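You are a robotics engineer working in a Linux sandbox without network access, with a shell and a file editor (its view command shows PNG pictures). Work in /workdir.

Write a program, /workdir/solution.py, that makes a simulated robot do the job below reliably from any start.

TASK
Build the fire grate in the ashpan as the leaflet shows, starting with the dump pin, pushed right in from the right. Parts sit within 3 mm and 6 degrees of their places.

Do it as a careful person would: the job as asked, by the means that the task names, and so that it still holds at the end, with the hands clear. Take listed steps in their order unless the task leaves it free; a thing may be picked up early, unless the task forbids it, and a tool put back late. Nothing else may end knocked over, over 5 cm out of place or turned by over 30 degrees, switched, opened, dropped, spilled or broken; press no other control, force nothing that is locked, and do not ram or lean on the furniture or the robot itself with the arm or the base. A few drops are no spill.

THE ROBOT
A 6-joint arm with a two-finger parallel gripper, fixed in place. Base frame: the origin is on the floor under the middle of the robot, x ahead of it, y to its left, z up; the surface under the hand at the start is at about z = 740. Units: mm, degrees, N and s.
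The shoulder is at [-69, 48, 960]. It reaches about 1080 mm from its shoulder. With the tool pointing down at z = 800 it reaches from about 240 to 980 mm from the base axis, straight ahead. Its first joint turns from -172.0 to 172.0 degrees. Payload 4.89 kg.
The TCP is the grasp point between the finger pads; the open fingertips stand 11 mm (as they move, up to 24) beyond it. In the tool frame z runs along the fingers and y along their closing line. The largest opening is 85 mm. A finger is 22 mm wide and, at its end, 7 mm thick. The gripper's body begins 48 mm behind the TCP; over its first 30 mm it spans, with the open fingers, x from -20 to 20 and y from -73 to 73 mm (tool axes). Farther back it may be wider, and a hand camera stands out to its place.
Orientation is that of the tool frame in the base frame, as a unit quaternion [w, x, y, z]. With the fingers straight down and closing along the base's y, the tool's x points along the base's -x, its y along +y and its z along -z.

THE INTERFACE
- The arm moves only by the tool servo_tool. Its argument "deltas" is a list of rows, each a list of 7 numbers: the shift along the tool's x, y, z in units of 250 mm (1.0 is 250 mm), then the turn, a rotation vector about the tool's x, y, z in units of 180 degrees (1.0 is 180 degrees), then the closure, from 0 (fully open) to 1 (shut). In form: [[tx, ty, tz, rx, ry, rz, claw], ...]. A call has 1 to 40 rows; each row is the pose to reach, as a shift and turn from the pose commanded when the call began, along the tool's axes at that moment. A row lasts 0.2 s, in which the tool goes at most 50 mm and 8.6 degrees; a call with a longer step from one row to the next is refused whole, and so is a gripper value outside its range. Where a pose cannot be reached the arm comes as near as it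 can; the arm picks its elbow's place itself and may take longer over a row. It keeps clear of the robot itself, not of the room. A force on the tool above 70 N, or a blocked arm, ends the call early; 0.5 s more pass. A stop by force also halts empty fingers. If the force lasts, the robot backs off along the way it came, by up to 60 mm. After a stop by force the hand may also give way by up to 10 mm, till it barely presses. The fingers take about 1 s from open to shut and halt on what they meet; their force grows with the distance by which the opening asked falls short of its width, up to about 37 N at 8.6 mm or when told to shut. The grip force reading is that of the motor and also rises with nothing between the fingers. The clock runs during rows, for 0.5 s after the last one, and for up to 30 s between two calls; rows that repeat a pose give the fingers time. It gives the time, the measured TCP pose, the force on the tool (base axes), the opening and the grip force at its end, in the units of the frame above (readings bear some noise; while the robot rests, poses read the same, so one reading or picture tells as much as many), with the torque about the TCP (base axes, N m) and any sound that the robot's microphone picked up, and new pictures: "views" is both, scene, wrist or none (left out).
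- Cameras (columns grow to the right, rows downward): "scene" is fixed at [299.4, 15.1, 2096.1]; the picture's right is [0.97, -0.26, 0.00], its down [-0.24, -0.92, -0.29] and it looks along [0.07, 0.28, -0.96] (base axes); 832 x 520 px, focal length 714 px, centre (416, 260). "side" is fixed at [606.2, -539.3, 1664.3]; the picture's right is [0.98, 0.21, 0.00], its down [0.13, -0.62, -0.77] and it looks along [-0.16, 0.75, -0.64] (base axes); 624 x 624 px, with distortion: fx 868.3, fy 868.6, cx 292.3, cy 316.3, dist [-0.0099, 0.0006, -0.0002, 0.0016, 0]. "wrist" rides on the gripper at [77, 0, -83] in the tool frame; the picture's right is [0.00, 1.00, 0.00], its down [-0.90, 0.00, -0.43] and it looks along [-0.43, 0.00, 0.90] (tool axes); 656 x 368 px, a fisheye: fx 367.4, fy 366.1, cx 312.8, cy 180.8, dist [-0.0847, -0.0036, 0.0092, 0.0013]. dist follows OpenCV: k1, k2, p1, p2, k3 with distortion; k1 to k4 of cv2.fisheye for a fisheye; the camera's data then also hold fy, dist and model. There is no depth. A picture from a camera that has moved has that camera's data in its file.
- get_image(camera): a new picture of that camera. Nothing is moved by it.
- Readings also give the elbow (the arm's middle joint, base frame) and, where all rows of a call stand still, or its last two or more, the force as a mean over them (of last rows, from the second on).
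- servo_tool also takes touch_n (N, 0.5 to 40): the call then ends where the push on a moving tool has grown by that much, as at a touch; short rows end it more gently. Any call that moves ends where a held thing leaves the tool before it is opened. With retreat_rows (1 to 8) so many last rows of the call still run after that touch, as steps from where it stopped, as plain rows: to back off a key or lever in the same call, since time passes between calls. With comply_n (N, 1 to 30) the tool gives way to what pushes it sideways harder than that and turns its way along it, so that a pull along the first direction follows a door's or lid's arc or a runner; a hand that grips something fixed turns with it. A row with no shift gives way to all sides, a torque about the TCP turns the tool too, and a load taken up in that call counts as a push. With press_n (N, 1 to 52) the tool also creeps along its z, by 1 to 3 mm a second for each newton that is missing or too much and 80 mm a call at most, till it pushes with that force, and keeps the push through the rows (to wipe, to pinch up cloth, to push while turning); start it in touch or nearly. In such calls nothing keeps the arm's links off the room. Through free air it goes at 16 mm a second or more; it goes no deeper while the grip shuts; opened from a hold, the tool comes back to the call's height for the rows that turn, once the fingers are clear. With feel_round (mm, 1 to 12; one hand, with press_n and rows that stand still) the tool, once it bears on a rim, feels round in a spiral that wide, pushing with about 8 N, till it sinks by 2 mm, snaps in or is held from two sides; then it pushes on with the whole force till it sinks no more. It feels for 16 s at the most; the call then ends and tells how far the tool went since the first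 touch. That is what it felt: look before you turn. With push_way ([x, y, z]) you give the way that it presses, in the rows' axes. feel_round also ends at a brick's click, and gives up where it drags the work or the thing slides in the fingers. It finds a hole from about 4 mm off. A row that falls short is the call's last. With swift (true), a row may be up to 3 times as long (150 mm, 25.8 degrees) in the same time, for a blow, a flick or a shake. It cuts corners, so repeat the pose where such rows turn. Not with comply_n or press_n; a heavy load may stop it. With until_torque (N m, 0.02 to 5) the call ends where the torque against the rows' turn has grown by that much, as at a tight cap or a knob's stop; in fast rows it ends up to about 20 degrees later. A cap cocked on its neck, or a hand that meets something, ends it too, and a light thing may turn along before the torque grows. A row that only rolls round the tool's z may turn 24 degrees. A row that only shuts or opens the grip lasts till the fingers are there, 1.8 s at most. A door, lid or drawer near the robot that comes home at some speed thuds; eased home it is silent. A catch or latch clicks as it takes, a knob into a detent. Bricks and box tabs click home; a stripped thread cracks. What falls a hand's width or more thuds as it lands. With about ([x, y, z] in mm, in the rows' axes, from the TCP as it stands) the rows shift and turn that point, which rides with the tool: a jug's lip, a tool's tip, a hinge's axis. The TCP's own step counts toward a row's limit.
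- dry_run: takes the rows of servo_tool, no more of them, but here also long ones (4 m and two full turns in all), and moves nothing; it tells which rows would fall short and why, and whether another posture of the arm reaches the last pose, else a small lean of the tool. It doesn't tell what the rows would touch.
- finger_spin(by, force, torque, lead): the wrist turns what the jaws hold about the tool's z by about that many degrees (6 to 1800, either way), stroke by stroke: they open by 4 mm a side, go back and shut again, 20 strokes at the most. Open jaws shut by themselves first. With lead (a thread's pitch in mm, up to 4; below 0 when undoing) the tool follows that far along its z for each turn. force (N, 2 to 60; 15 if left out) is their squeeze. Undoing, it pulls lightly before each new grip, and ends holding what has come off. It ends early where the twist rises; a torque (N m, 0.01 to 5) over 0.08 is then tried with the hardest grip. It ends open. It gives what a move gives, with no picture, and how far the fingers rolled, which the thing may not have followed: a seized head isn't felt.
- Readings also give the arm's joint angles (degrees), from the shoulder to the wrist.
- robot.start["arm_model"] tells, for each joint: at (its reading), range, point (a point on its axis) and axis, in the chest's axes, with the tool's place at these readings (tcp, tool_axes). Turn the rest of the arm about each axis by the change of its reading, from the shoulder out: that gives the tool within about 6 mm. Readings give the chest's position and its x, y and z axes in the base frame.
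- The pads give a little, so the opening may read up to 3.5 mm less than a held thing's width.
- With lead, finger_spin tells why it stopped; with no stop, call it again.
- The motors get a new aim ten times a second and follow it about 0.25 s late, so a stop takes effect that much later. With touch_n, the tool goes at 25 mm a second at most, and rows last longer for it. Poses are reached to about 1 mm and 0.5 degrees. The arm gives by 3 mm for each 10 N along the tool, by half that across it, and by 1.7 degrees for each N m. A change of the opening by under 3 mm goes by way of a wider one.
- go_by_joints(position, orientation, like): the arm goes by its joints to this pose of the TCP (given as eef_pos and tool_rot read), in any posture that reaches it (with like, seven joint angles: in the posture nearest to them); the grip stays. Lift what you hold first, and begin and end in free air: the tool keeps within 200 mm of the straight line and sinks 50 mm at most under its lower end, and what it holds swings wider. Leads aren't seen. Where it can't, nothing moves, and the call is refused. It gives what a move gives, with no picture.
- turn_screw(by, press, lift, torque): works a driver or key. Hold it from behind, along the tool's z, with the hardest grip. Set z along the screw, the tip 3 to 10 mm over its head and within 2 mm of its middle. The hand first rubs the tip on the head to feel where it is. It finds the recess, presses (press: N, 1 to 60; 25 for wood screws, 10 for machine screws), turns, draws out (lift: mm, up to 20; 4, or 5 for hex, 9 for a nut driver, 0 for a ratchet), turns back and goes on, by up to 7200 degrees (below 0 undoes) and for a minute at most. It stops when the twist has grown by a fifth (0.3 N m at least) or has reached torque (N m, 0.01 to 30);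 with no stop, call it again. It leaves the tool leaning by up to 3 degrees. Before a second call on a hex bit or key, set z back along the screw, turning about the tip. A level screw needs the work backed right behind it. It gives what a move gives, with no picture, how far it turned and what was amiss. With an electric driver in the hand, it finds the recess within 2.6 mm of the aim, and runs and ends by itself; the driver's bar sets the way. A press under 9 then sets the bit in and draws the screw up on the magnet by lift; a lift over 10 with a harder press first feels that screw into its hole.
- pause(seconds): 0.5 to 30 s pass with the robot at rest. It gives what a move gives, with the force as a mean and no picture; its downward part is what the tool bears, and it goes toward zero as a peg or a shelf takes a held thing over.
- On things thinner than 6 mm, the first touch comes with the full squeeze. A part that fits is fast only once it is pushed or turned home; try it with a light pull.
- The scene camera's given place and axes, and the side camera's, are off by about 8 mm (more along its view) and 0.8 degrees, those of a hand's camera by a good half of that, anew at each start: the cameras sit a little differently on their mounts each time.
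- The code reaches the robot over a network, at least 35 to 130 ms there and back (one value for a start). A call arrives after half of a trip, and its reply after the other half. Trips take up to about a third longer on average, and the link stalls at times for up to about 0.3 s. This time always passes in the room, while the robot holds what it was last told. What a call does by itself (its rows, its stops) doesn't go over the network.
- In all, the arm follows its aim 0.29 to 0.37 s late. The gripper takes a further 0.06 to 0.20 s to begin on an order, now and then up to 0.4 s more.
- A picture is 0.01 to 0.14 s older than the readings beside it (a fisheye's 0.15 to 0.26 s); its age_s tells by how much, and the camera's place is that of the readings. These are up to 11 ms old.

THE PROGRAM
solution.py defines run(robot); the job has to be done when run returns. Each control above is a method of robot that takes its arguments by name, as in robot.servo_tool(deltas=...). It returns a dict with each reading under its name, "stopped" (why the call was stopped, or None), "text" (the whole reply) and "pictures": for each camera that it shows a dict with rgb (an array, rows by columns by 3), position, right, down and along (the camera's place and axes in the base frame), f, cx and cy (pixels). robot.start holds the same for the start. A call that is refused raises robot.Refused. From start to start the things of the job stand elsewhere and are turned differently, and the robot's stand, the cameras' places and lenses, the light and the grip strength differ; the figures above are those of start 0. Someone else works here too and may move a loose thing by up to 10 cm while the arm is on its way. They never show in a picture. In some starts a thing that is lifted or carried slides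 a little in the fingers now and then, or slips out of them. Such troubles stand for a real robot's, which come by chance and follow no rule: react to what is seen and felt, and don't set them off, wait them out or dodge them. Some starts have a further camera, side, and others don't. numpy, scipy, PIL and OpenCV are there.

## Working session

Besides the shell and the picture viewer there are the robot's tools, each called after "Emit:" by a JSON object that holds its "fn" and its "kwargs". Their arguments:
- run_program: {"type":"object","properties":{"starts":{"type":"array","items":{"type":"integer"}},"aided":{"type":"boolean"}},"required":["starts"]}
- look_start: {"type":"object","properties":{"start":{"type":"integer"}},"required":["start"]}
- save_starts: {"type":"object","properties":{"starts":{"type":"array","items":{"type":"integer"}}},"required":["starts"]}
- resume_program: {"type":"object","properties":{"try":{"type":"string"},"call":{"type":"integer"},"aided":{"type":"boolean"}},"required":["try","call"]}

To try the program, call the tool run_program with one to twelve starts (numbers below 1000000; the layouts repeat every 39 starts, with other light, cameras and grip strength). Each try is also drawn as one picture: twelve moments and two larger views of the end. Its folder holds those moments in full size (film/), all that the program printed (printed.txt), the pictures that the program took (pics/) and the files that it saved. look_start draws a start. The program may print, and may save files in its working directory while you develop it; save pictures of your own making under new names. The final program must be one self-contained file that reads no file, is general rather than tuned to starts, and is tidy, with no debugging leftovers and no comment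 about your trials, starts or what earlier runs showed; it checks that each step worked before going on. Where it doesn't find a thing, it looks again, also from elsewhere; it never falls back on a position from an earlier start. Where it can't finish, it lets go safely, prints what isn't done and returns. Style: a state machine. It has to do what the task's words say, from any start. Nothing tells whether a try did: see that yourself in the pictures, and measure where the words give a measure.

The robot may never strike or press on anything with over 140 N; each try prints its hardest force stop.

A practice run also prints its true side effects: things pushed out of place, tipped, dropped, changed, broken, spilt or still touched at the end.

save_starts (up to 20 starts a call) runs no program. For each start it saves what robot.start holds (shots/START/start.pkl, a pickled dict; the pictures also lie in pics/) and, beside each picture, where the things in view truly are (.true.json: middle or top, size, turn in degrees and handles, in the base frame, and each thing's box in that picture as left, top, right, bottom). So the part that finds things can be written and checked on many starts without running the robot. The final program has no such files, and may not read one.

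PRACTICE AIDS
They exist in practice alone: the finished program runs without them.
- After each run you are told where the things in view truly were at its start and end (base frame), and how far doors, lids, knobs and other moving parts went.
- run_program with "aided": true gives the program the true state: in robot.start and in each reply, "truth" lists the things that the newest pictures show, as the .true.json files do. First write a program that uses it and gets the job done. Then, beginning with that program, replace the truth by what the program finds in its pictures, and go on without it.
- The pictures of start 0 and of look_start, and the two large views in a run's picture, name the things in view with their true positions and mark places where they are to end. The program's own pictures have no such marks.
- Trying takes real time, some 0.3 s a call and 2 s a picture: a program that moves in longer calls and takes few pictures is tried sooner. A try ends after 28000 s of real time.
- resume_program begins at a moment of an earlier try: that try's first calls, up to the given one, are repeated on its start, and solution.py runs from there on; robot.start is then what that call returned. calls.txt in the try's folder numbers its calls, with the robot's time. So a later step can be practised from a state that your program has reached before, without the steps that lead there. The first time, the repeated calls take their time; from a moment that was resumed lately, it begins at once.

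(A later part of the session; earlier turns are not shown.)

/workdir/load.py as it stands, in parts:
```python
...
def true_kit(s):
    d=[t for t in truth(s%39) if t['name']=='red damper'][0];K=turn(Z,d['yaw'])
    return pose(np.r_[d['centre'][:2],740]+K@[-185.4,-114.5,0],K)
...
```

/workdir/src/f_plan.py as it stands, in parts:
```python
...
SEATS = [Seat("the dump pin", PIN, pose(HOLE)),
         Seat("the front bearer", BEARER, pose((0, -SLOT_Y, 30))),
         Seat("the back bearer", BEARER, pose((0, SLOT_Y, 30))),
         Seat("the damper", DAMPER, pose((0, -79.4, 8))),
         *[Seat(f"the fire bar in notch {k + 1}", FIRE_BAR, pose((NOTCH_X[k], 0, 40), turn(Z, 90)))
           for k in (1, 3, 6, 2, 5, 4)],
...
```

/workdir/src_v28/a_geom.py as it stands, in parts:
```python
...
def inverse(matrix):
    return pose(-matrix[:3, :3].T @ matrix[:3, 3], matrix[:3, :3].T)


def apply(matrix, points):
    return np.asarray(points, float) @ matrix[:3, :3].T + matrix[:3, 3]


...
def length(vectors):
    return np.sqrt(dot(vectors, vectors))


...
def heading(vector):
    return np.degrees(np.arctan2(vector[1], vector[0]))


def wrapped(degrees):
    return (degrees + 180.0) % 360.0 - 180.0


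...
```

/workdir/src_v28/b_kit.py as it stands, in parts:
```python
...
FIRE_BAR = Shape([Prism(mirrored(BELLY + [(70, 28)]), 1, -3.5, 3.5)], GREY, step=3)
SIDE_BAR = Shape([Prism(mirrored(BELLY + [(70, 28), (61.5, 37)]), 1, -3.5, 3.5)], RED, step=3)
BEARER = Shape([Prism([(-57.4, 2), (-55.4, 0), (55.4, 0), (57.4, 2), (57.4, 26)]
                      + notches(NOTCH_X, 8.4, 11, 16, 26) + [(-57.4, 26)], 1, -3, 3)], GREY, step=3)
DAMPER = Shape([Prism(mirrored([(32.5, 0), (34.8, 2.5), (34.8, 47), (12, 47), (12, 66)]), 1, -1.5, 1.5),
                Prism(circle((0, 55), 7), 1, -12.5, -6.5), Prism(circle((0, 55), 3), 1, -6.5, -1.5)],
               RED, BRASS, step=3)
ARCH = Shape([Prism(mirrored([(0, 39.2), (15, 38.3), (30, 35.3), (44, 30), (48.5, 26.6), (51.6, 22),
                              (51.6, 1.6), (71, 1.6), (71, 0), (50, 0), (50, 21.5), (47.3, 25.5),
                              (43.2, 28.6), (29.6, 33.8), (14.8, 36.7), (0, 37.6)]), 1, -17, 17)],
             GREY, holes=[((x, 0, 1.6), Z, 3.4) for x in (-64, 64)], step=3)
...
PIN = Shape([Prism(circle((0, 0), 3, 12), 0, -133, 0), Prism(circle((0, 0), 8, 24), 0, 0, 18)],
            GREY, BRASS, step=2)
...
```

Emit:
{"fn": "run_program", "kwargs": {"starts": [200,201,202,203,204,205,206,207,208,209]}}

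```text
start 200: the program ran to its end; ended at 750 s after 446 calls; force stops 0; side effects: none; picture: runs/029_start200/film.png
truly, at the start (base frame, mm): tall side bar middle [237.0, 633.0, 768.0], turned -45.0 degrees; grey fire bar middle [194.0, 675.0, 764.0], turned -45.0 degrees; grey fire bar middle [197.0, 744.0, 754.0], turned -27.0 degrees; grey fire bar middle [345.0, 356.0, 754.0], turned -158.0 degrees; grey fire bar middle [279.0, 590.0, 764.0], turned -45.0 degrees; grey fire bar middle [331.0, 737.0, 754.0], turned -83.0 degrees; grey fire bar middle [377.0, 494.0, 754.0], turned -46.0 degrees; tall side bar middle [301.0, 569.0, 768.0], turned -45.0 degrees; toothed bearer middle [612.0, 350.0, 759.0], turned -45.0 degrees; toothed bearer middle [643.0, 382.0, 759.0], turned -45.0 degrees; red damper middle [671.0, 410.0, 779.0], turned -45.0 degrees; dump pin middle [437.0, 187.0, 746.0], turned 32.0 degrees; steel fire arch middle [469.0, 635.0, 760.0], turned -49.0 degrees
truly, at the end (base frame, mm): tall side bar middle [428.0, 490.0, 798.0], turned -45.0 degrees; grey fire bar middle [437.0, 481.0, 794.0], turned -45.0 degrees; grey fire bar middle [446.0, 473.0, 794.0], turned -45.0 degrees; grey fire bar middle [482.0, 437.0, 794.0], turned 135.0 degrees; grey fire bar middle [454.0, 464.0, 794.0], turned -45.0 degrees; grey fire bar middle [473.0, 446.0, 794.0], turned 135.0 degrees; grey fire bar middle [464.0, 455.0, 794.0], turned -45.0 degrees; tall side bar middle [491.0, 429.0, 798.0], turned -45.0 degrees; toothed bearer middle [427.0, 428.0, 783.0], turned -45.0 degrees; toothed bearer middle [491.0, 491.0, 783.0], turned -45.0 degrees; red damper middle [399.0, 400.0, 781.0], turned -45.0 degrees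; dump pin middle [432.0, 423.0, 767.0], turned -45.0 degrees; steel fire arch middle [495.0, 495.0, 818.0], turned -45.0 degrees; fire grate leaflet middle [639.0, 675.0, 873.0], turned -43.0 degrees; red spring buckle middle [788.0, 258.0, 765.0], turned -39.0 degrees; red clamp block middle [742.0, 212.0, 744.0], turned -52.0 degrees

start 201: the program ran to its end; ended at 1203 s after 799 calls; force stops 0; side effects: none; picture: runs/029_start201/film.png
truly, at the start (base frame, mm): tall side bar middle [715.0, 280.0, 768.0], turned -90.0 degrees; grey fire bar middle [670.0, 420.0, 754.0], turned -74.0 degrees; grey fire bar middle [591.0, 72.0, 754.0], turned -156.0 degrees; grey fire bar middle [913.0, 199.0, 754.0], turned 177.0 degrees; grey fire bar middle [860.0, 3.0, 743.0], turned -179.0 degrees; grey fire bar middle [715.0, 160.0, 764.0], turned -90.0 degrees; grey fire bar middle [727.0, 89.0, 754.0], turned 95.0 degrees; tall side bar middle [715.0, 190.0, 768.0], turned -90.0 degrees; toothed bearer middle [780.0, -185.0, 759.0], turned -90.0 degrees; toothed bearer middle [825.0, -185.0, 759.0], turned -90.0 degrees; red damper middle [864.0, -185.0, 779.0], turned -90.0 degrees; dump pin middle [676.0, -74.0, 752.0], turned 153.0 degrees; steel fire arch middle [833.0, 225.0, 760.0], turned -96.0 degrees
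truly, at the end (base frame, mm): tall side bar middle [751.0, 44.0, 798.0], turned -90.0 degrees; grey fire bar middle [751.0, -30.0, 794.0], turned -90.0 degrees; grey fire bar middle [749.0, 31.0, 794.0], turned 90.0 degrees; grey fire bar middle [749.0, 6.0, 794.0], turned 90.0 degrees; grey fire bar middle [749.0, -18.0, 794.0], turned -90.0 degrees; grey fire bar middle [750.0, -6.0, 794.0], turned -90.0 degrees; grey fire bar middle [751.0, 19.0, 794.0], turned 90.0 degrees; tall side bar middle [750.0, -44.0, 798.0], turned -90.0 degrees; toothed bearer middle [705.0, 0.0, 783.0], turned -90.0 degrees; toothed bearer middle [795.0, 1.0, 783.0], turned -90.0 degrees; red damper middle [665.0, 1.0, 781.0], turned -90.0 degrees; dump pin middle [705.0, -7.0, 767.0], turned -90.0 degrees; steel fire arch middle [800.0, 0.0, 818.0], turned -90.0 degrees; fire grate leaflet middle [1035.0, -45.0, 873.0], turned -90.0 degrees; red spring buckle middle [840.0, -375.0, 765.0], turned -84.0 degrees; red clamp block middle [775.0, -375.0, 744.0], turned -97.0 degrees
CARRY: the part has slipped out
GRASP: the fingers do not hold the part
GRASP: the fingers do not hold the part

start 202: the program ran to its end; ended at 692 s after 420 calls; force stops 0; side effects: none; picture: runs/029_start202/film.png
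truly, at the start (base frame, mm): tall side bar middle [414.0, 598.0, 768.0], turned -45.0 degrees; grey fire bar middle [371.0, 640.0, 764.0], turned -45.0 degrees; grey fire bar middle [349.0, 711.0, 754.0], turned -54.0 degrees; grey fire bar middle [433.0, 736.0, 754.0], turned 134.0 degrees; grey fire bar middle [456.0, 555.0, 764.0], turned -45.0 degrees; grey fire bar middle [546.0, 262.0, 754.0], turned -124.0 degrees; grey fire bar middle [478.0, 372.0, 755.0], turned -64.0 degrees; tall side bar middle [477.0, 534.0, 768.0], turned -45.0 degrees; toothed bearer middle [788.0, 315.0, 759.0], turned -45.0 degrees; toothed bearer middle [820.0, 346.0, 759.0], turned -45.0 degrees; red damper middle [848.0, 374.0, 779.0], turned -45.0 degrees; dump pin middle [771.0, 181.0, 746.0], turned -146.0 degrees; steel fire arch middle [568.0, 653.0, 760.0], turned -24.0 degrees; brass hanger nut middle [824.0, 117.0, 745.0], turned -45.0 degrees
truly, at the end (base frame, mm): tall side bar middle [606.0, 455.0, 798.0], turned -45.0 degrees; grey fire bar middle [614.0, 446.0, 794.0], turned -45.0 degrees; grey fire bar middle [623.0, 438.0, 794.0], turned -45.0 degrees; grey fire bar middle [640.0, 420.0, 794.0], turned 135.0 degrees; grey fire bar middle [631.0, 428.0, 794.0], turned -45.0 degrees; grey fire bar middle [658.0, 401.0, 794.0], turned -45.0 degrees; grey fire bar middle [650.0, 411.0, 794.0], turned -45.0 degrees; tall side bar middle [667.0, 393.0, 798.0], turned -45.0 degrees; toothed bearer middle [604.0, 392.0, 783.0], turned -45.0 degrees; toothed bearer middle [668.0, 456.0, 783.0], turned -45.0 degrees; red damper middle [577.0, 364.0, 781.0], turned -45.0 degrees; dump pin middle [609.0, 388.0, 767.0], turned -45.0 degrees; steel fire arch middle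 [672.0, 460.0, 818.0], turned -45.0 degrees; fire grate leaflet middle [833.0, 621.0, 873.0], turned -45.0 degrees; red spring buckle middle [965.0, 223.0, 765.0], turned -39.0 degrees; red clamp block middle [919.0, 177.0, 744.0], turned -52.0 degrees

start 203: the program ran to its end; ended at 780 s after 481 calls; force stops 0; side effects: none; picture: runs/029_start203/film.png
truly, at the start (base frame, mm): tall side bar middle [237.0, 633.0, 768.0], turned -45.0 degrees; grey fire bar middle [294.0, 437.0, 754.0], turned -131.0 degrees; grey fire bar middle [119.0, 720.0, 754.0], turned 71.0 degrees; grey fire bar middle [234.0, 450.0, 754.0], turned 41.0 degrees; grey fire bar middle [339.0, 754.0, 754.0], turned 4.0 degrees; grey fire bar middle [357.0, 348.0, 755.0], turned -64.0 degrees; grey fire bar middle [590.0, 492.0, 743.0], turned -4.0 degrees; tall side bar middle [301.0, 569.0, 768.0], turned -45.0 degrees; toothed bearer middle [612.0, 350.0, 759.0], turned -45.0 degrees; toothed bearer middle [646.0, 380.0, 759.0], turned -45.0 degrees; red damper middle [671.0, 410.0, 779.0], turned -45.0 degrees; dump pin middle [555.0, 336.0, 746.0], turned 154.0 degrees; steel fire arch middle [461.0, 611.0, 760.0], turned 160.0 degrees; brass hanger nut middle [647.0, 152.0, 745.0], turned -45.0 degrees; steel centre nut middle [704.0, 173.0, 746.0], turned -45.0 degrees; brass hanger nut middle [682.0, 117.0, 745.0], turned -45.0 degrees
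truly, at the end (base frame, mm): tall side bar middle [429.0, 491.0, 798.0], turned -45.0 degrees; grey fire bar middle [455.0, 463.0, 794.0], turned -45.0 degrees; grey fire bar middle [446.0, 472.0, 794.0], turned 135.0 degrees; grey fire bar middle [482.0, 437.0, 794.0], turned -45.0 degrees; grey fire bar middle [472.0, 445.0, 794.0], turned -45.0 degrees; grey fire bar middle [437.0, 481.0, 794.0], turned -45.0 degrees; grey fire bar middle [464.0, 455.0, 794.0], turned -45.0 degrees; tall side bar middle [490.0, 428.0, 798.0], turned -45.0 degrees; toothed bearer middle [428.0, 427.0, 783.0], turned -45.0 degrees; toothed bearer middle [492.0, 491.0, 783.0], turned -45.0 degrees; red damper middle [400.0, 400.0, 781.0], turned -45.0 degrees; dump pin middle [432.0, 423.0, 767.0], turned -45.0 degrees; steel fire arch middle [495.0, 495.0, 818.0], turned 135.0 degrees; fire grate leaflet middle [657.0, 657.0, 873.0], turned -45.0 degrees; red spring buckle middle [788.0, 258.0, 765.0], turned -39.0 degrees; red clamp block middle [742.0, 212.0, 744.0], turned -52.0 degrees

start 204: the program ran to its end; ended at 776 s after 453 calls; force stops 0; side effects: none; picture: runs/029_start204/film.png
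truly, at the start (base frame, mm): tall side bar middle [343.0, 598.0, 768.0], turned -45.0 degrees; grey fire bar middle [446.0, 735.0, 754.0], turned -25.0 degrees; grey fire bar middle [297.0, 686.0, 754.0], turned 132.0 degrees; grey fire bar middle [364.0, 576.0, 764.0], turned -45.0 degrees; grey fire bar middle [509.0, 590.0, 754.0], turned 42.0 degrees; grey fire bar middle [389.0, 354.0, 754.0], turned -141.0 degrees; grey fire bar middle [449.0, 491.0, 764.0], turned -45.0 degrees; tall side bar middle [407.0, 534.0, 768.0], turned -45.0 degrees; toothed bearer middle [718.0, 315.0, 759.0], turned -45.0 degrees; toothed bearer middle [750.0, 346.0, 759.0], turned -45.0 degrees; red damper middle [777.0, 374.0, 779.0], turned -45.0 degrees; dump pin middle [593.0, 253.0, 748.0], turned 30.0 degrees; steel fire arch middle [267.0, 751.0, 760.0], turned -128.0 degrees
truly, at the end (base frame, mm): tall side bar middle [534.0, 455.0, 798.0], turned -45.0 degrees; grey fire bar middle [570.0, 420.0, 794.0], turned -45.0 degrees; grey fire bar middle [552.0, 437.0, 794.0], turned 135.0 degrees; grey fire bar middle [544.0, 447.0, 794.0], turned -45.0 degrees; grey fire bar middle [579.0, 411.0, 794.0], turned -45.0 degrees; grey fire bar middle [588.0, 403.0, 794.0], turned 135.0 degrees; grey fire bar middle [561.0, 430.0, 794.0], turned -45.0 degrees; tall side bar middle [596.0, 394.0, 798.0], turned -45.0 degrees; toothed bearer middle [534.0, 393.0, 783.0], turned -45.0 degrees; toothed bearer middle [598.0, 456.0, 783.0], turned -45.0 degrees; red damper middle [505.0, 365.0, 781.0], turned -45.0 degrees; dump pin middle [539.0, 388.0, 767.0], turned -45.0 degrees; steel fire arch middle [602.0, 459.0, 818.0], turned 135.0 degrees; fire grate leaflet middle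 [761.0, 593.0, 873.0], turned -44.0 degrees; brass hanger nut middle [753.0, 117.0, 745.0], turned -45.0 degrees; red clamp block middle [849.0, 177.0, 744.0], turned -52.0 degrees
INSERT: the part does not go into its seat

start 205: the program ran to its end; ended at 985 s after 630 calls; force stops 0; side effects: none; picture: runs/029_start205/film.png
truly, at the start (base frame, mm): tall side bar middle [272.0, 598.0, 768.0], turned -45.0 degrees; grey fire bar middle [209.0, 508.0, 754.0], turned -152.0 degrees; grey fire bar middle [189.0, 674.0, 754.0], turned 157.0 degrees; grey fire bar middle [293.0, 576.0, 764.0], turned -45.0 degrees; grey fire bar middle [287.0, 410.0, 754.0], turned -47.0 degrees; grey fire bar middle [404.0, 328.0, 755.0], turned -95.0 degrees; grey fire bar middle [560.0, 527.0, 754.0], turned -106.0 degrees; tall side bar middle [336.0, 534.0, 768.0], turned -45.0 degrees; toothed bearer middle [647.0, 315.0, 759.0], turned -45.0 degrees; toothed bearer middle [679.0, 346.0, 759.0], turned -45.0 degrees; red damper middle [707.0, 374.0, 779.0], turned -45.0 degrees; dump pin middle [570.0, 165.0, 748.0], turned 116.0 degrees; steel fire arch middle [456.0, 766.0, 760.0], turned -156.0 degrees
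truly, at the end (base frame, mm): tall side bar middle [464.0, 454.0, 798.0], turned -45.0 degrees; grey fire bar middle [482.0, 437.0, 794.0], turned 135.0 degrees; grey fire bar middle [509.0, 411.0, 794.0], turned 135.0 degrees; grey fire bar middle [473.0, 446.0, 794.0], turned -45.0 degrees; grey fire bar middle [518.0, 402.0, 794.0], turned -45.0 degrees; grey fire bar middle [490.0, 428.0, 794.0], turned -45.0 degrees; grey fire bar middle [499.0, 419.0, 794.0], turned 135.0 degrees; tall side bar middle [526.0, 393.0, 798.0], turned -45.0 degrees; toothed bearer middle [463.0, 392.0, 783.0], turned -45.0 degrees; toothed bearer middle [527.0, 456.0, 783.0], turned -45.0 degrees; red damper middle [435.0, 364.0, 781.0], turned -45.0 degrees; dump pin middle [468.0, 388.0, 767.0], turned -45.0 degrees; steel fire arch middle [530.0, 459.0, 818.0], turned 135.0 degrees; fire grate leaflet middle [696.0, 622.0, 873.0], turned -46.0 degrees; red spring buckle middle [824.0, 223.0, 765.0], turned -39.0 degrees; red clamp block middle [778.0, 177.0, 744.0], turned -52.0 degrees
GRASP: the part is caught, or has slipped out
CARRY: the part has slipped out
GRASP: the part is caught, or has slipped out

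start 206: the program ran to its end; ended at 759 s after 493 calls; force stops 0; side effects: none; picture: runs/029_start206/film.png
truly, at the start (base frame, mm): tall side bar middle [378.0, 491.0, 768.0], turned -45.0 degrees; grey fire bar middle [242.0, 491.0, 743.0], turned 113.0 degrees; grey fire bar middle [286.0, 571.0, 754.0], turned 102.0 degrees; grey fire bar middle [400.0, 470.0, 764.0], turned -45.0 degrees; grey fire bar middle [421.0, 449.0, 764.0], turned -45.0 degrees; grey fire bar middle [532.0, 119.0, 754.0], turned -122.0 degrees; grey fire bar middle [397.0, 278.0, 754.0], turned -137.0 degrees; tall side bar middle [442.0, 428.0, 768.0], turned -45.0 degrees; toothed bearer middle [753.0, 209.0, 759.0], turned -45.0 degrees; toothed bearer middle [785.0, 240.0, 759.0], turned -45.0 degrees; red damper middle [813.0, 268.0, 779.0], turned -45.0 degrees; dump pin middle [707.0, 102.0, 746.0], turned -74.0 degrees; steel fire arch middle [527.0, 500.0, 760.0], turned -47.0 degrees; brass hanger nut middle [788.0, 11.0, 745.0], turned -45.0 degrees; steel centre nut middle [845.0, 32.0, 746.0], turned -45.0 degrees; brass hanger nut middle [824.0, -25.0, 745.0], turned -45.0 degrees
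truly, at the end (base frame, mm): tall side bar middle [570.0, 349.0, 798.0], turned -45.0 degrees; grey fire bar middle [605.0, 314.0, 794.0], turned -45.0 degrees; grey fire bar middle [614.0, 305.0, 794.0], turned 135.0 degrees; grey fire bar middle [579.0, 340.0, 794.0], turned -45.0 degrees; grey fire bar middle [596.0, 322.0, 794.0], turned -45.0 degrees; grey fire bar middle [587.0, 331.0, 794.0], turned -45.0 degrees; grey fire bar middle [623.0, 296.0, 794.0], turned 135.0 degrees; tall side bar middle [633.0, 287.0, 798.0], turned -45.0 degrees; toothed bearer middle [569.0, 286.0, 783.0], turned -45.0 degrees; toothed bearer middle [633.0, 350.0, 783.0], turned -45.0 degrees; red damper middle [541.0, 258.0, 781.0], turned -45.0 degrees; dump pin middle [574.0, 282.0, 767.0], turned -45.0 degrees; steel fire arch middle [637.0, 353.0, 818.0], turned -45.0 degrees; fire grate leaflet middle [783.0, 536.0, 873.0], turned -45.0 degrees; red spring buckle middle [930.0, 117.0, 765.0], turned -39.0 degrees; red clamp block middle [884.0, 71.0, 744.0], turned -52.0 degrees

start 207: the program ran to its end; ended at 730 s after 449 calls; force stops 0; side effects: none; picture: runs/029_start207/film.png
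truly, at the start (base frame, mm): tall side bar middle [715.0, 130.0, 768.0], turned -90.0 degrees; grey fire bar middle [698.0, 254.0, 754.0], turned -85.0 degrees; grey fire bar middle [715.0, 160.0, 764.0], turned -90.0 degrees; grey fire bar middle [715.0, 100.0, 764.0], turned -90.0 degrees; grey fire bar middle [614.0, -11.0, 754.0], turned -180.0 degrees; grey fire bar middle [839.0, -3.0, 754.0], turned -3.0 degrees; grey fire bar middle [865.0, -185.0, 754.0], turned -171.0 degrees; tall side bar middle [715.0, 40.0, 768.0], turned -90.0 degrees; toothed bearer middle [780.0, -335.0, 759.0], turned -90.0 degrees; toothed bearer middle [825.0, -335.0, 759.0], turned -90.0 degrees; red damper middle [864.0, -335.0, 779.0], turned -90.0 degrees; dump pin middle [696.0, -293.0, 748.0], turned -131.0 degrees; steel fire arch middle [866.0, 191.0, 760.0], turned -70.0 degrees
truly, at the end (base frame, mm): tall side bar middle [750.0, -106.0, 798.0], turned -90.0 degrees; grey fire bar middle [750.0, -169.0, 794.0], turned -90.0 degrees; grey fire bar middle [751.0, -119.0, 794.0], turned -90.0 degrees; grey fire bar middle [749.0, -144.0, 794.0], turned -90.0 degrees; grey fire bar middle [750.0, -131.0, 794.0], turned 90.0 degrees; grey fire bar middle [750.0, -182.0, 794.0], turned -90.0 degrees; grey fire bar middle [750.0, -157.0, 794.0], turned 90.0 degrees; tall side bar middle [749.0, -194.0, 798.0], turned -90.0 degrees; toothed bearer middle [705.0, -150.0, 783.0], turned -90.0 degrees; toothed bearer middle [795.0, -150.0, 783.0], turned -90.0 degrees; red damper middle [665.0, -150.0, 781.0], turned -90.0 degrees; dump pin middle [705.0, -157.0, 767.0], turned -90.0 degrees; steel fire arch middle [800.0, -150.0, 818.0], turned -90.0 degrees; fire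 grate leaflet middle [1009.0, -196.0, 873.0], turned -90.0 degrees; brass hanger nut middle [665.0, -500.0, 745.0], turned -90.0 degrees; red clamp block middle [775.0, -525.0, 744.0], turned -97.0 degrees

start 208: the program ran to its end; ended at 1183 s after 768 calls; force stops 0; side effects: none; picture: runs/029_start208/film.png
truly, at the start (base frame, mm): tall side bar middle [484.0, 598.0, 768.0], turned -45.0 degrees; grey fire bar middle [602.0, 343.0, 758.0], turned -57.0 degrees; grey fire bar middle [463.0, 619.0, 764.0], turned -45.0 degrees; grey fire bar middle [375.0, 654.0, 754.0], turned 136.0 degrees; grey fire bar middle [552.0, 664.0, 754.0], turned -136.0 degrees; grey fire bar middle [668.0, 508.0, 754.0], turned -42.0 degrees; grey fire bar middle [590.0, 491.0, 764.0], turned -45.0 degrees; tall side bar middle [548.0, 534.0, 768.0], turned -45.0 degrees; toothed bearer middle [859.0, 315.0, 759.0], turned -45.0 degrees; toothed bearer middle [891.0, 346.0, 759.0], turned -45.0 degrees; red damper middle [919.0, 374.0, 779.0], turned -45.0 degrees; dump pin middle [732.0, 179.0, 748.0], turned -112.0 degrees; steel fire arch middle [578.0, 709.0, 760.0], turned 131.0 degrees
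truly, at the end (base frame, mm): tall side bar middle [676.0, 455.0, 798.0], turned -45.0 degrees; grey fire bar middle [730.0, 402.0, 794.0], turned -45.0 degrees; grey fire bar middle [685.0, 445.0, 794.0], turned -45.0 degrees; grey fire bar middle [711.0, 420.0, 794.0], turned -45.0 degrees; grey fire bar middle [694.0, 438.0, 794.0], turned 135.0 degrees; grey fire bar middle [720.0, 411.0, 794.0], turned -45.0 degrees; grey fire bar middle [703.0, 429.0, 794.0], turned -45.0 degrees; tall side bar middle [738.0, 394.0, 798.0], turned -45.0 degrees; toothed bearer middle [675.0, 392.0, 783.0], turned -45.0 degrees; toothed bearer middle [739.0, 456.0, 783.0], turned -45.0 degrees; red damper middle [646.0, 364.0, 781.0], turned -45.0 degrees; dump pin middle [680.0, 388.0, 767.0], turned -45.0 degrees; steel fire arch middle [742.0, 460.0, 818.0], turned 135.0 degrees; fire grate leaflet middle [861.0, 656.0, 873.0], turned -44.0 degrees; red spring buckle middle [1036.0, 223.0, 765.0], turned -39.0 degrees; red clamp block middle [990.0, 177.0, 744.0], turned -52.0 degrees
CARRY: the part has slipped out
CARRY: the part has slipped out

start 209: the program ran to its end; ended at 720 s after 476 calls; force stops 0; side effects: none; picture: runs/029_start209/film.png
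truly, at the start (base frame, mm): tall side bar middle [378.0, 633.0, 768.0], turned -45.0 degrees; grey fire bar middle [310.0, 766.0, 754.0], turned -143.0 degrees; grey fire bar middle [260.0, 682.0, 754.0], turned -104.0 degrees; grey fire bar middle [400.0, 612.0, 764.0], turned -45.0 degrees; grey fire bar middle [532.0, 320.0, 754.0], turned 102.0 degrees; grey fire bar middle [580.0, 569.0, 754.0], turned -52.0 degrees; grey fire bar middle [356.0, 484.0, 754.0], turned 26.0 degrees; tall side bar middle [442.0, 569.0, 768.0], turned -45.0 degrees; toothed bearer middle [753.0, 350.0, 759.0], turned -45.0 degrees; toothed bearer middle [785.0, 382.0, 759.0], turned -45.0 degrees; red damper middle [813.0, 410.0, 779.0], turned -45.0 degrees; dump pin middle [713.0, 238.0, 746.0], turned -38.0 degrees; steel fire arch middle [486.0, 791.0, 760.0], turned -105.0 degrees; brass hanger nut middle [788.0, 152.0, 745.0], turned -45.0 degrees; brass hanger nut middle [824.0, 117.0, 745.0], turned -45.0 degrees; brass axlebox cover middle [864.0, 80.0, 756.0], turned -45.0 degrees
truly, at the end (base frame, mm): tall side bar middle [570.0, 491.0, 798.0], turned -45.0 degrees; grey fire bar middle [614.0, 447.0, 794.0], turned 135.0 degrees; grey fire bar middle [622.0, 437.0, 794.0], turned 135.0 degrees; grey fire bar middle [580.0, 483.0, 794.0], turned -45.0 degrees; grey fire bar middle [588.0, 473.0, 794.0], turned 135.0 degrees; grey fire bar middle [605.0, 455.0, 794.0], turned -45.0 degrees; grey fire bar middle [596.0, 465.0, 794.0], turned -45.0 degrees; tall side bar middle [632.0, 430.0, 798.0], turned -45.0 degrees; toothed bearer middle [569.0, 428.0, 783.0], turned -45.0 degrees; toothed bearer middle [633.0, 492.0, 783.0], turned -45.0 degrees; red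 damper middle [541.0, 399.0, 781.0], turned -45.0 degrees; dump pin middle [574.0, 423.0, 767.0], turned -45.0 degrees; steel fire arch middle [636.0, 495.0, 818.0], turned -45.0 degrees; fire grate leaflet middle [804.0, 652.0, 873.0], turned -47.0 degrees; red spring buckle middle [930.0, 258.0, 765.0], turned -39.0 degrees; red clamp block middle [884.0, 212.0, 744.0], turned -52.0 degrees
```

```bash
cd /workdir && ls runs/029_start201 | head -20; ls runs/029_start201/film | head -20; grep -n "def true_kit" -A10 load.py common.py | cut -c1-220; ls *.py | tr '\n' ' '
```

```text
calls.txt
film
film.png
pics
printed.txt
solution.py
00_0s.png
01_31s.png
02_88s.png
03_137s.png
04_198s.png
05_283s.png
06_395s.png
07_548s.png
08_758s.png
09_887s.png
10_1038s.png
11_1203s.png
load.py:5:def true_kit(s):
load.py-6-    d=[t for t in truth(s%39) if t['name']=='red damper'][0];K=turn(Z,d['yaw'])
load.py-7-    return pose(np.r_[d['centre'][:2],740]+K@[-185.4,-114.5,0],K)
load.py-8-SHAPE_OF={'tall side bar':SIDE_BAR,'grey fire bar':FIRE_BAR,'toothed bearer':BEARER,'red damper':DAMPER,'dump pin':PIN,'steel fire arch':ARCH}
load.py-9-def true_body(t,K):
load.py-10-    """pose in kit frame from truth (tilt only for 0/90 guess)"""
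load.py-11-    sh=SHAPE_OF[t['name']];R=turn(Z,t['yaw']+(90 if 'bar' in t['name'] and t['tilt']<45 else 0))
load.py-12-    if t['tilt']>45: R=R@turn(X,90)
load.py-13-    c=(sh.low+sh.high)/2
load.py-14-    return Body(sh,inverse(K)@pose(np.array(t['centre'])-R@c,R))
load.py-15-def overlay(v,bodies,s=2,blockers=(),g=.7):
a.py b.py ba.py common.py dev_log.py dev_probe.py dev_survey.py dev_trace.py drops.py e.py e1.py e2.py e3.py e4.py ed.py explib.py fitgeo.py load.py meas.py mkposes.py mkresume.py moved.py proto.py rp.py slides.py solution.py sv.py t1.py t2.py t_91.py t_93.py t_94.py t_a.py t_cal.py t_d0.py t_find.py t_ik.py t_parts.py t_plan.py t_seq.py tidy_029.py 
```

View /workdir/runs/029_start201/film.png

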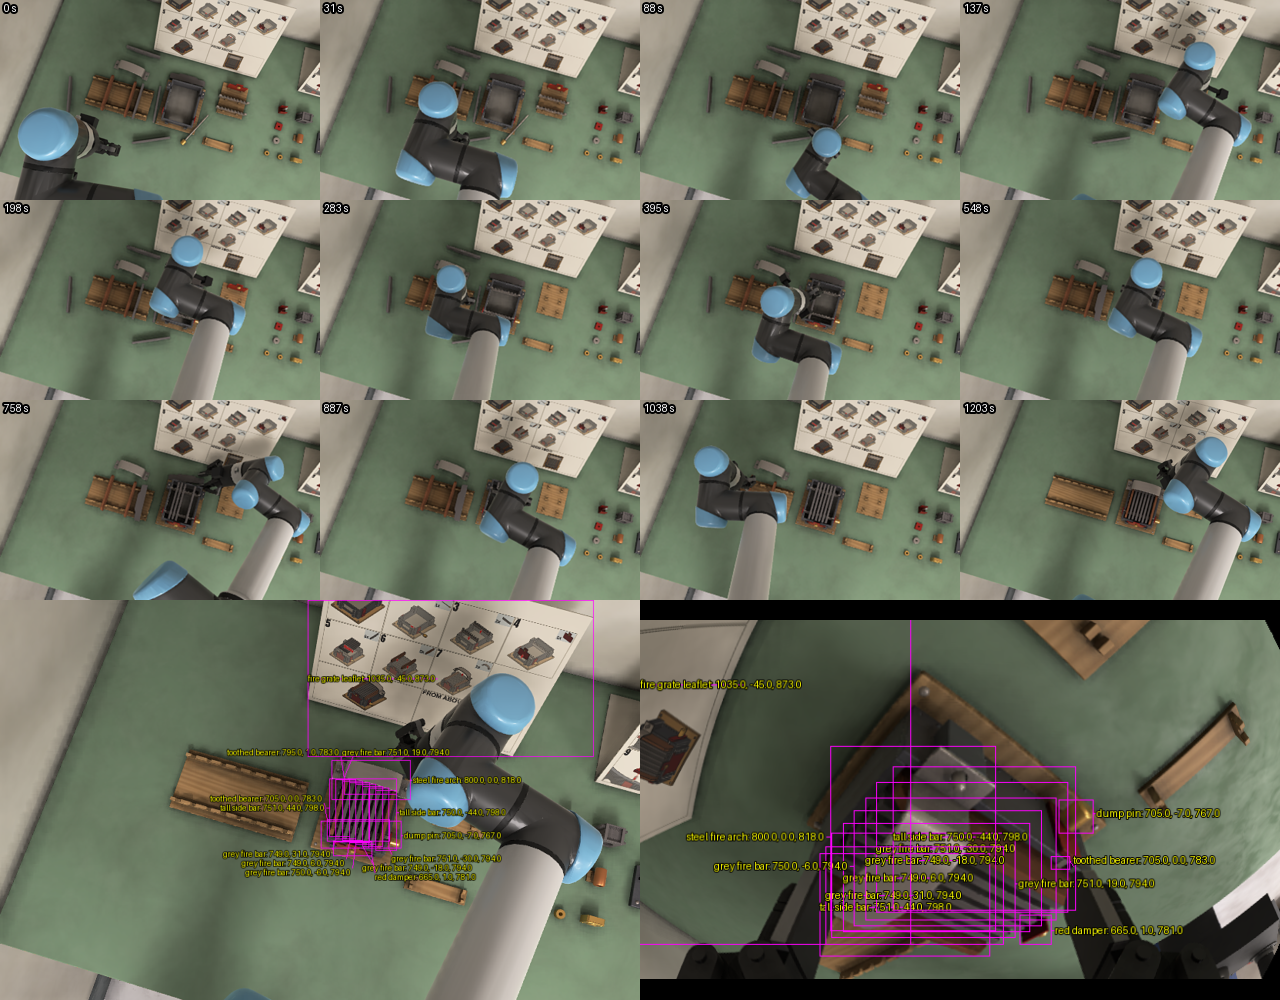

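```bash
cd /workdir && cat > score.py <<'E'
"""score.py FILE: lines 'start: x y z yaw; ...' in the order side, 6 grey, side, 2 bearers, damper, pin, arch"""
from load import *
ORDER=[SIDE_BAR]+[FIRE_BAR]*6+[SIDE_BAR,BEARER,BEARER,DAMPER,PIN,ARCH]
for line in open(sys.argv[1]):
    s,rest=line.split(':');K=true_kit(int(s));rows=[list(map(float,r.split())) for r in rest.split(';')];assert len(rows)==13
    used=set();worst=(0,'');wy=0
    for sh,r in zip(ORDER,rows):
        c=apply(inverse(K),r[:3])
        d,seat=min(((length(c-apply(t.pose,(sh.low+sh.high)/2)),t) for t in SEATS if t.shape is sh),key=lambda e:e[0])
        used.add(seat.name);worst=max(worst,(d,seat.name))
        dy=r[3]-heading(K[:,0]);wy=max(wy,abs(wrapped(dy)) if sh in (PIN,DAMPER) else abs(wrapped(2*dy))/2)
    print(s,'seats',len(used),'worst %.1f mm (%s)'%worst,'yaw %.0f'%wy)
E
cat > end029.txt <<'E'
200: 428 490 798 -45;437 481 794 -45;446 473 794 -45;482 437 794 135;454 464 794 -45;473 446 794 135;464 455 794 -45;491 429 798 -45;427 428 783 -45;491 491 783 -45;399 400 781 -45;432 423 767 -45;495 495 818 -45
201: 751 44 798 -90;751 -30 794 -90;749 31 794 90;749 6 794 90;749 -18 794 -90;750 -6 794 -90;751 19 794 90;750 -44 798 -90;705 0 783 -90;795 1 783 -90;665 1 781 -90;705 -7 767 -90;800 0 818 -90
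202: 606 455 798 -45;614 446 794 -45;623 438 794 -45;640 420 794 135;631 428 794 -45;658 401 794 -45;650 411 794 -45;667 393 798 -45;604 392 783 -45;668 456 783 -45;577 364 781 -45;609 388 767 -45;672 460 818 -45
203: 429 491 798 -45;455 463 794 -45;446 472 794 135;482 437 794 -45;472 445 794 -45;437 481 794 -45;464 455 794 -45;490 428 798 -45;428 427 783 -45;492 491 783 -45;400 400 781 -45;432 423 767 -45;495 495 818 135
204: 534 455 798 -45;570 420 794 -45;552 437 794 135;544 447 794 -45;579 411 794 -45;588 403 794 135;561 430 794 -45;596 394 798 -45;534 393 783 -45;598 456 783 -45;505 365 781 -45;539 388 767 -45;602 459 818 135
205: 464 454 798 -45;482 437 794 135;509 411 794 135;473 446 794 -45;518 402 794 -45;490 428 794 -45;499 419 794 135;526 393 798 -45;463 392 783 -45;527 456 783 -45;435 364 781 -45;468 388 767 -45;530 459 818 135
206: 570 349 798 -45;605 314 794 -45;614 305 794 135;579 340 794 -45;596 322 794 -45;587 331 794 -45;623 296 794 135;633 287 798 -45;569 286 783 -45;633 350 783 -45;541 258 781 -45;574 282 767 -45;637 353 818 -45
207: 750 -106 798 -90;750 -169 794 -90;751 -119 794 -90;749 -144 794 -90;750 -131 794 90;750 -182 794 -90;750 -157 794 90;749 -194 798 -90;705 -150 783 -90;795 -150 783 -90;665 -150 781 -90;705 -157 767 -90;800 -150 818 -90
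208: 676 455 798 -45;730 402 794 -45;685 445 794 -45;711 420 794 -45;694 438 794 135;720 411 794 -45;703 429 794 -45;738 394 798 -45;675 392 783 -45;739 456 783 -45;646 364 781 -45;680 388 767 -45;742 460 818 135
209: 570 491 798 -45;614 447 794 135;622 437 794 135;580 483 794 -45;588 473 794 135;605 455 794 -45;596 465 794 -45;632 430 798 -45;569 428 783 -45;633 492 783 -45;541 399 781 -45;574 423 767 -45;636 495 818 -45
E
python3 score.py end029.txt; python3 - <<'E'
import cv2,glob,numpy as np
ims=[]
for s in range(200,210):
    f=sorted(glob.glob(f'/workdir/runs/029_start{s}/pics/*_wrist.png'),key=lambda f:int(f.split('/')[-1].split('_')[0]))
    im=cv2.imread(f[-2]);im=(255*(im/255.)**.75).astype(np.uint8)[:,90:560];cv2.putText(im,str(s),(5,25),0,.8,(0,255,255),2);ims.append(im)
ims+=[ims[0]*0]*2
cv2.imwrite('/workdir/m.png',cv2.resize(np.vstack([np.hstack(ims[k:k+4]) for k in (0,4,8)]),None,fx=.85,fy=.85))
E
```

```text
200 seats 13 worst 1.7 mm (the fire bar in notch 7) yaw 0
201 seats 13 worst 1.7 mm (the dump pin) yaw 0
202 seats 13 worst 1.2 mm (the fire bar in notch 7) yaw 0
203 seats 13 worst 2.0 mm (the fire bar in notch 6) yaw 0
204 seats 13 worst 1.9 mm (the fire arch) yaw 0
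205 seats 13 worst 1.2 mm (the fire bar in notch 7) yaw 0
206 seats 13 worst 1.5 mm (the right side bar) yaw 0
207 seats 13 worst 1.7 mm (the dump pin) yaw 0
208 seats 13 worst 1.2 mm (the fire bar in notch 7) yaw 0
209 seats 13 worst 1.5 mm (the fire bar in notch 7) yaw 0
```

View /workdir/m.png

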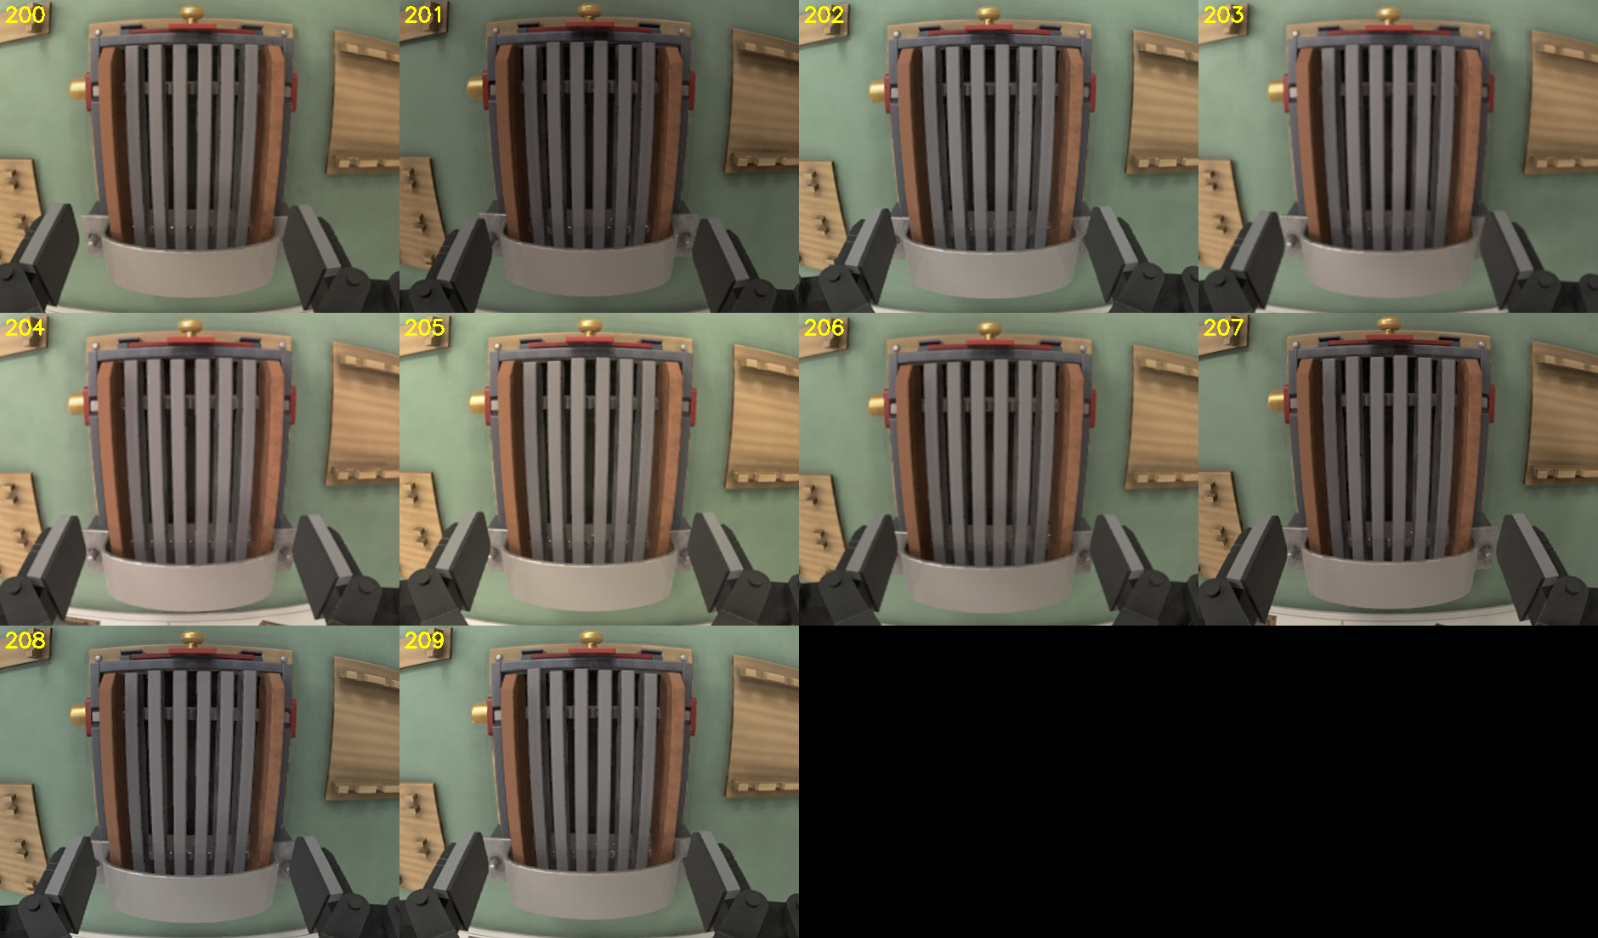

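```bash
cd /workdir && head -c 900 runs/029_start204/calls.txt; echo; wc runs/029_start204/calls.txt; grep -n -i "stop" runs/029_start204/calls.txt | cut -c1-200 | head -40
```

```text
1 0.1 s get_image
2 1.5 s dry_run
3 6.2 s servo_tool
4 6.2 s get_image
5 6.4 s dry_run
6 12.5 s servo_tool
7 12.6 s get_image
8 12.8 s dry_run
9 15.8 s servo_tool
10 15.9 s get_image
11 16.1 s dry_run
12 19.3 s servo_tool
13 19.4 s get_image
14 19.5 s dry_run
15 22.8 s servo_tool
16 22.9 s get_image
17 23.0 s dry_run
18 26.0 s servo_tool
19 26.1 s get_image
20 26.3 s dry_run
21 29.9 s servo_tool
22 30.0 s get_image
23 30.2 s dry_run
24 33.2 s servo_tool
25 33.3 s get_image
26 33.5 s dry_run
27 36.5 s servo_tool
28 36.6 s get_image
29 36.8 s dry_run
30 39.8 s servo_tool
31 39.9 s get_image
32 40.0 s dry_run
33 44.6 s servo_tool
34 44.8 s get_image
35 44.9 s dry_run
36 48.1 s servo_tool
37 48.2 s get_image
38 48.4 s dry_run
39 51.6 s servo_tool
40 51.7 s get_image
41 78.6 s dry_run
42 84.2 s servo_tool
43 84.3 s get_image
44 84.5 s dry_run
45 87.1 s servo_tool
46 87.2 s get_image
47 87.9 s
 453 1812 9906 runs/029_start204/calls.txt
```

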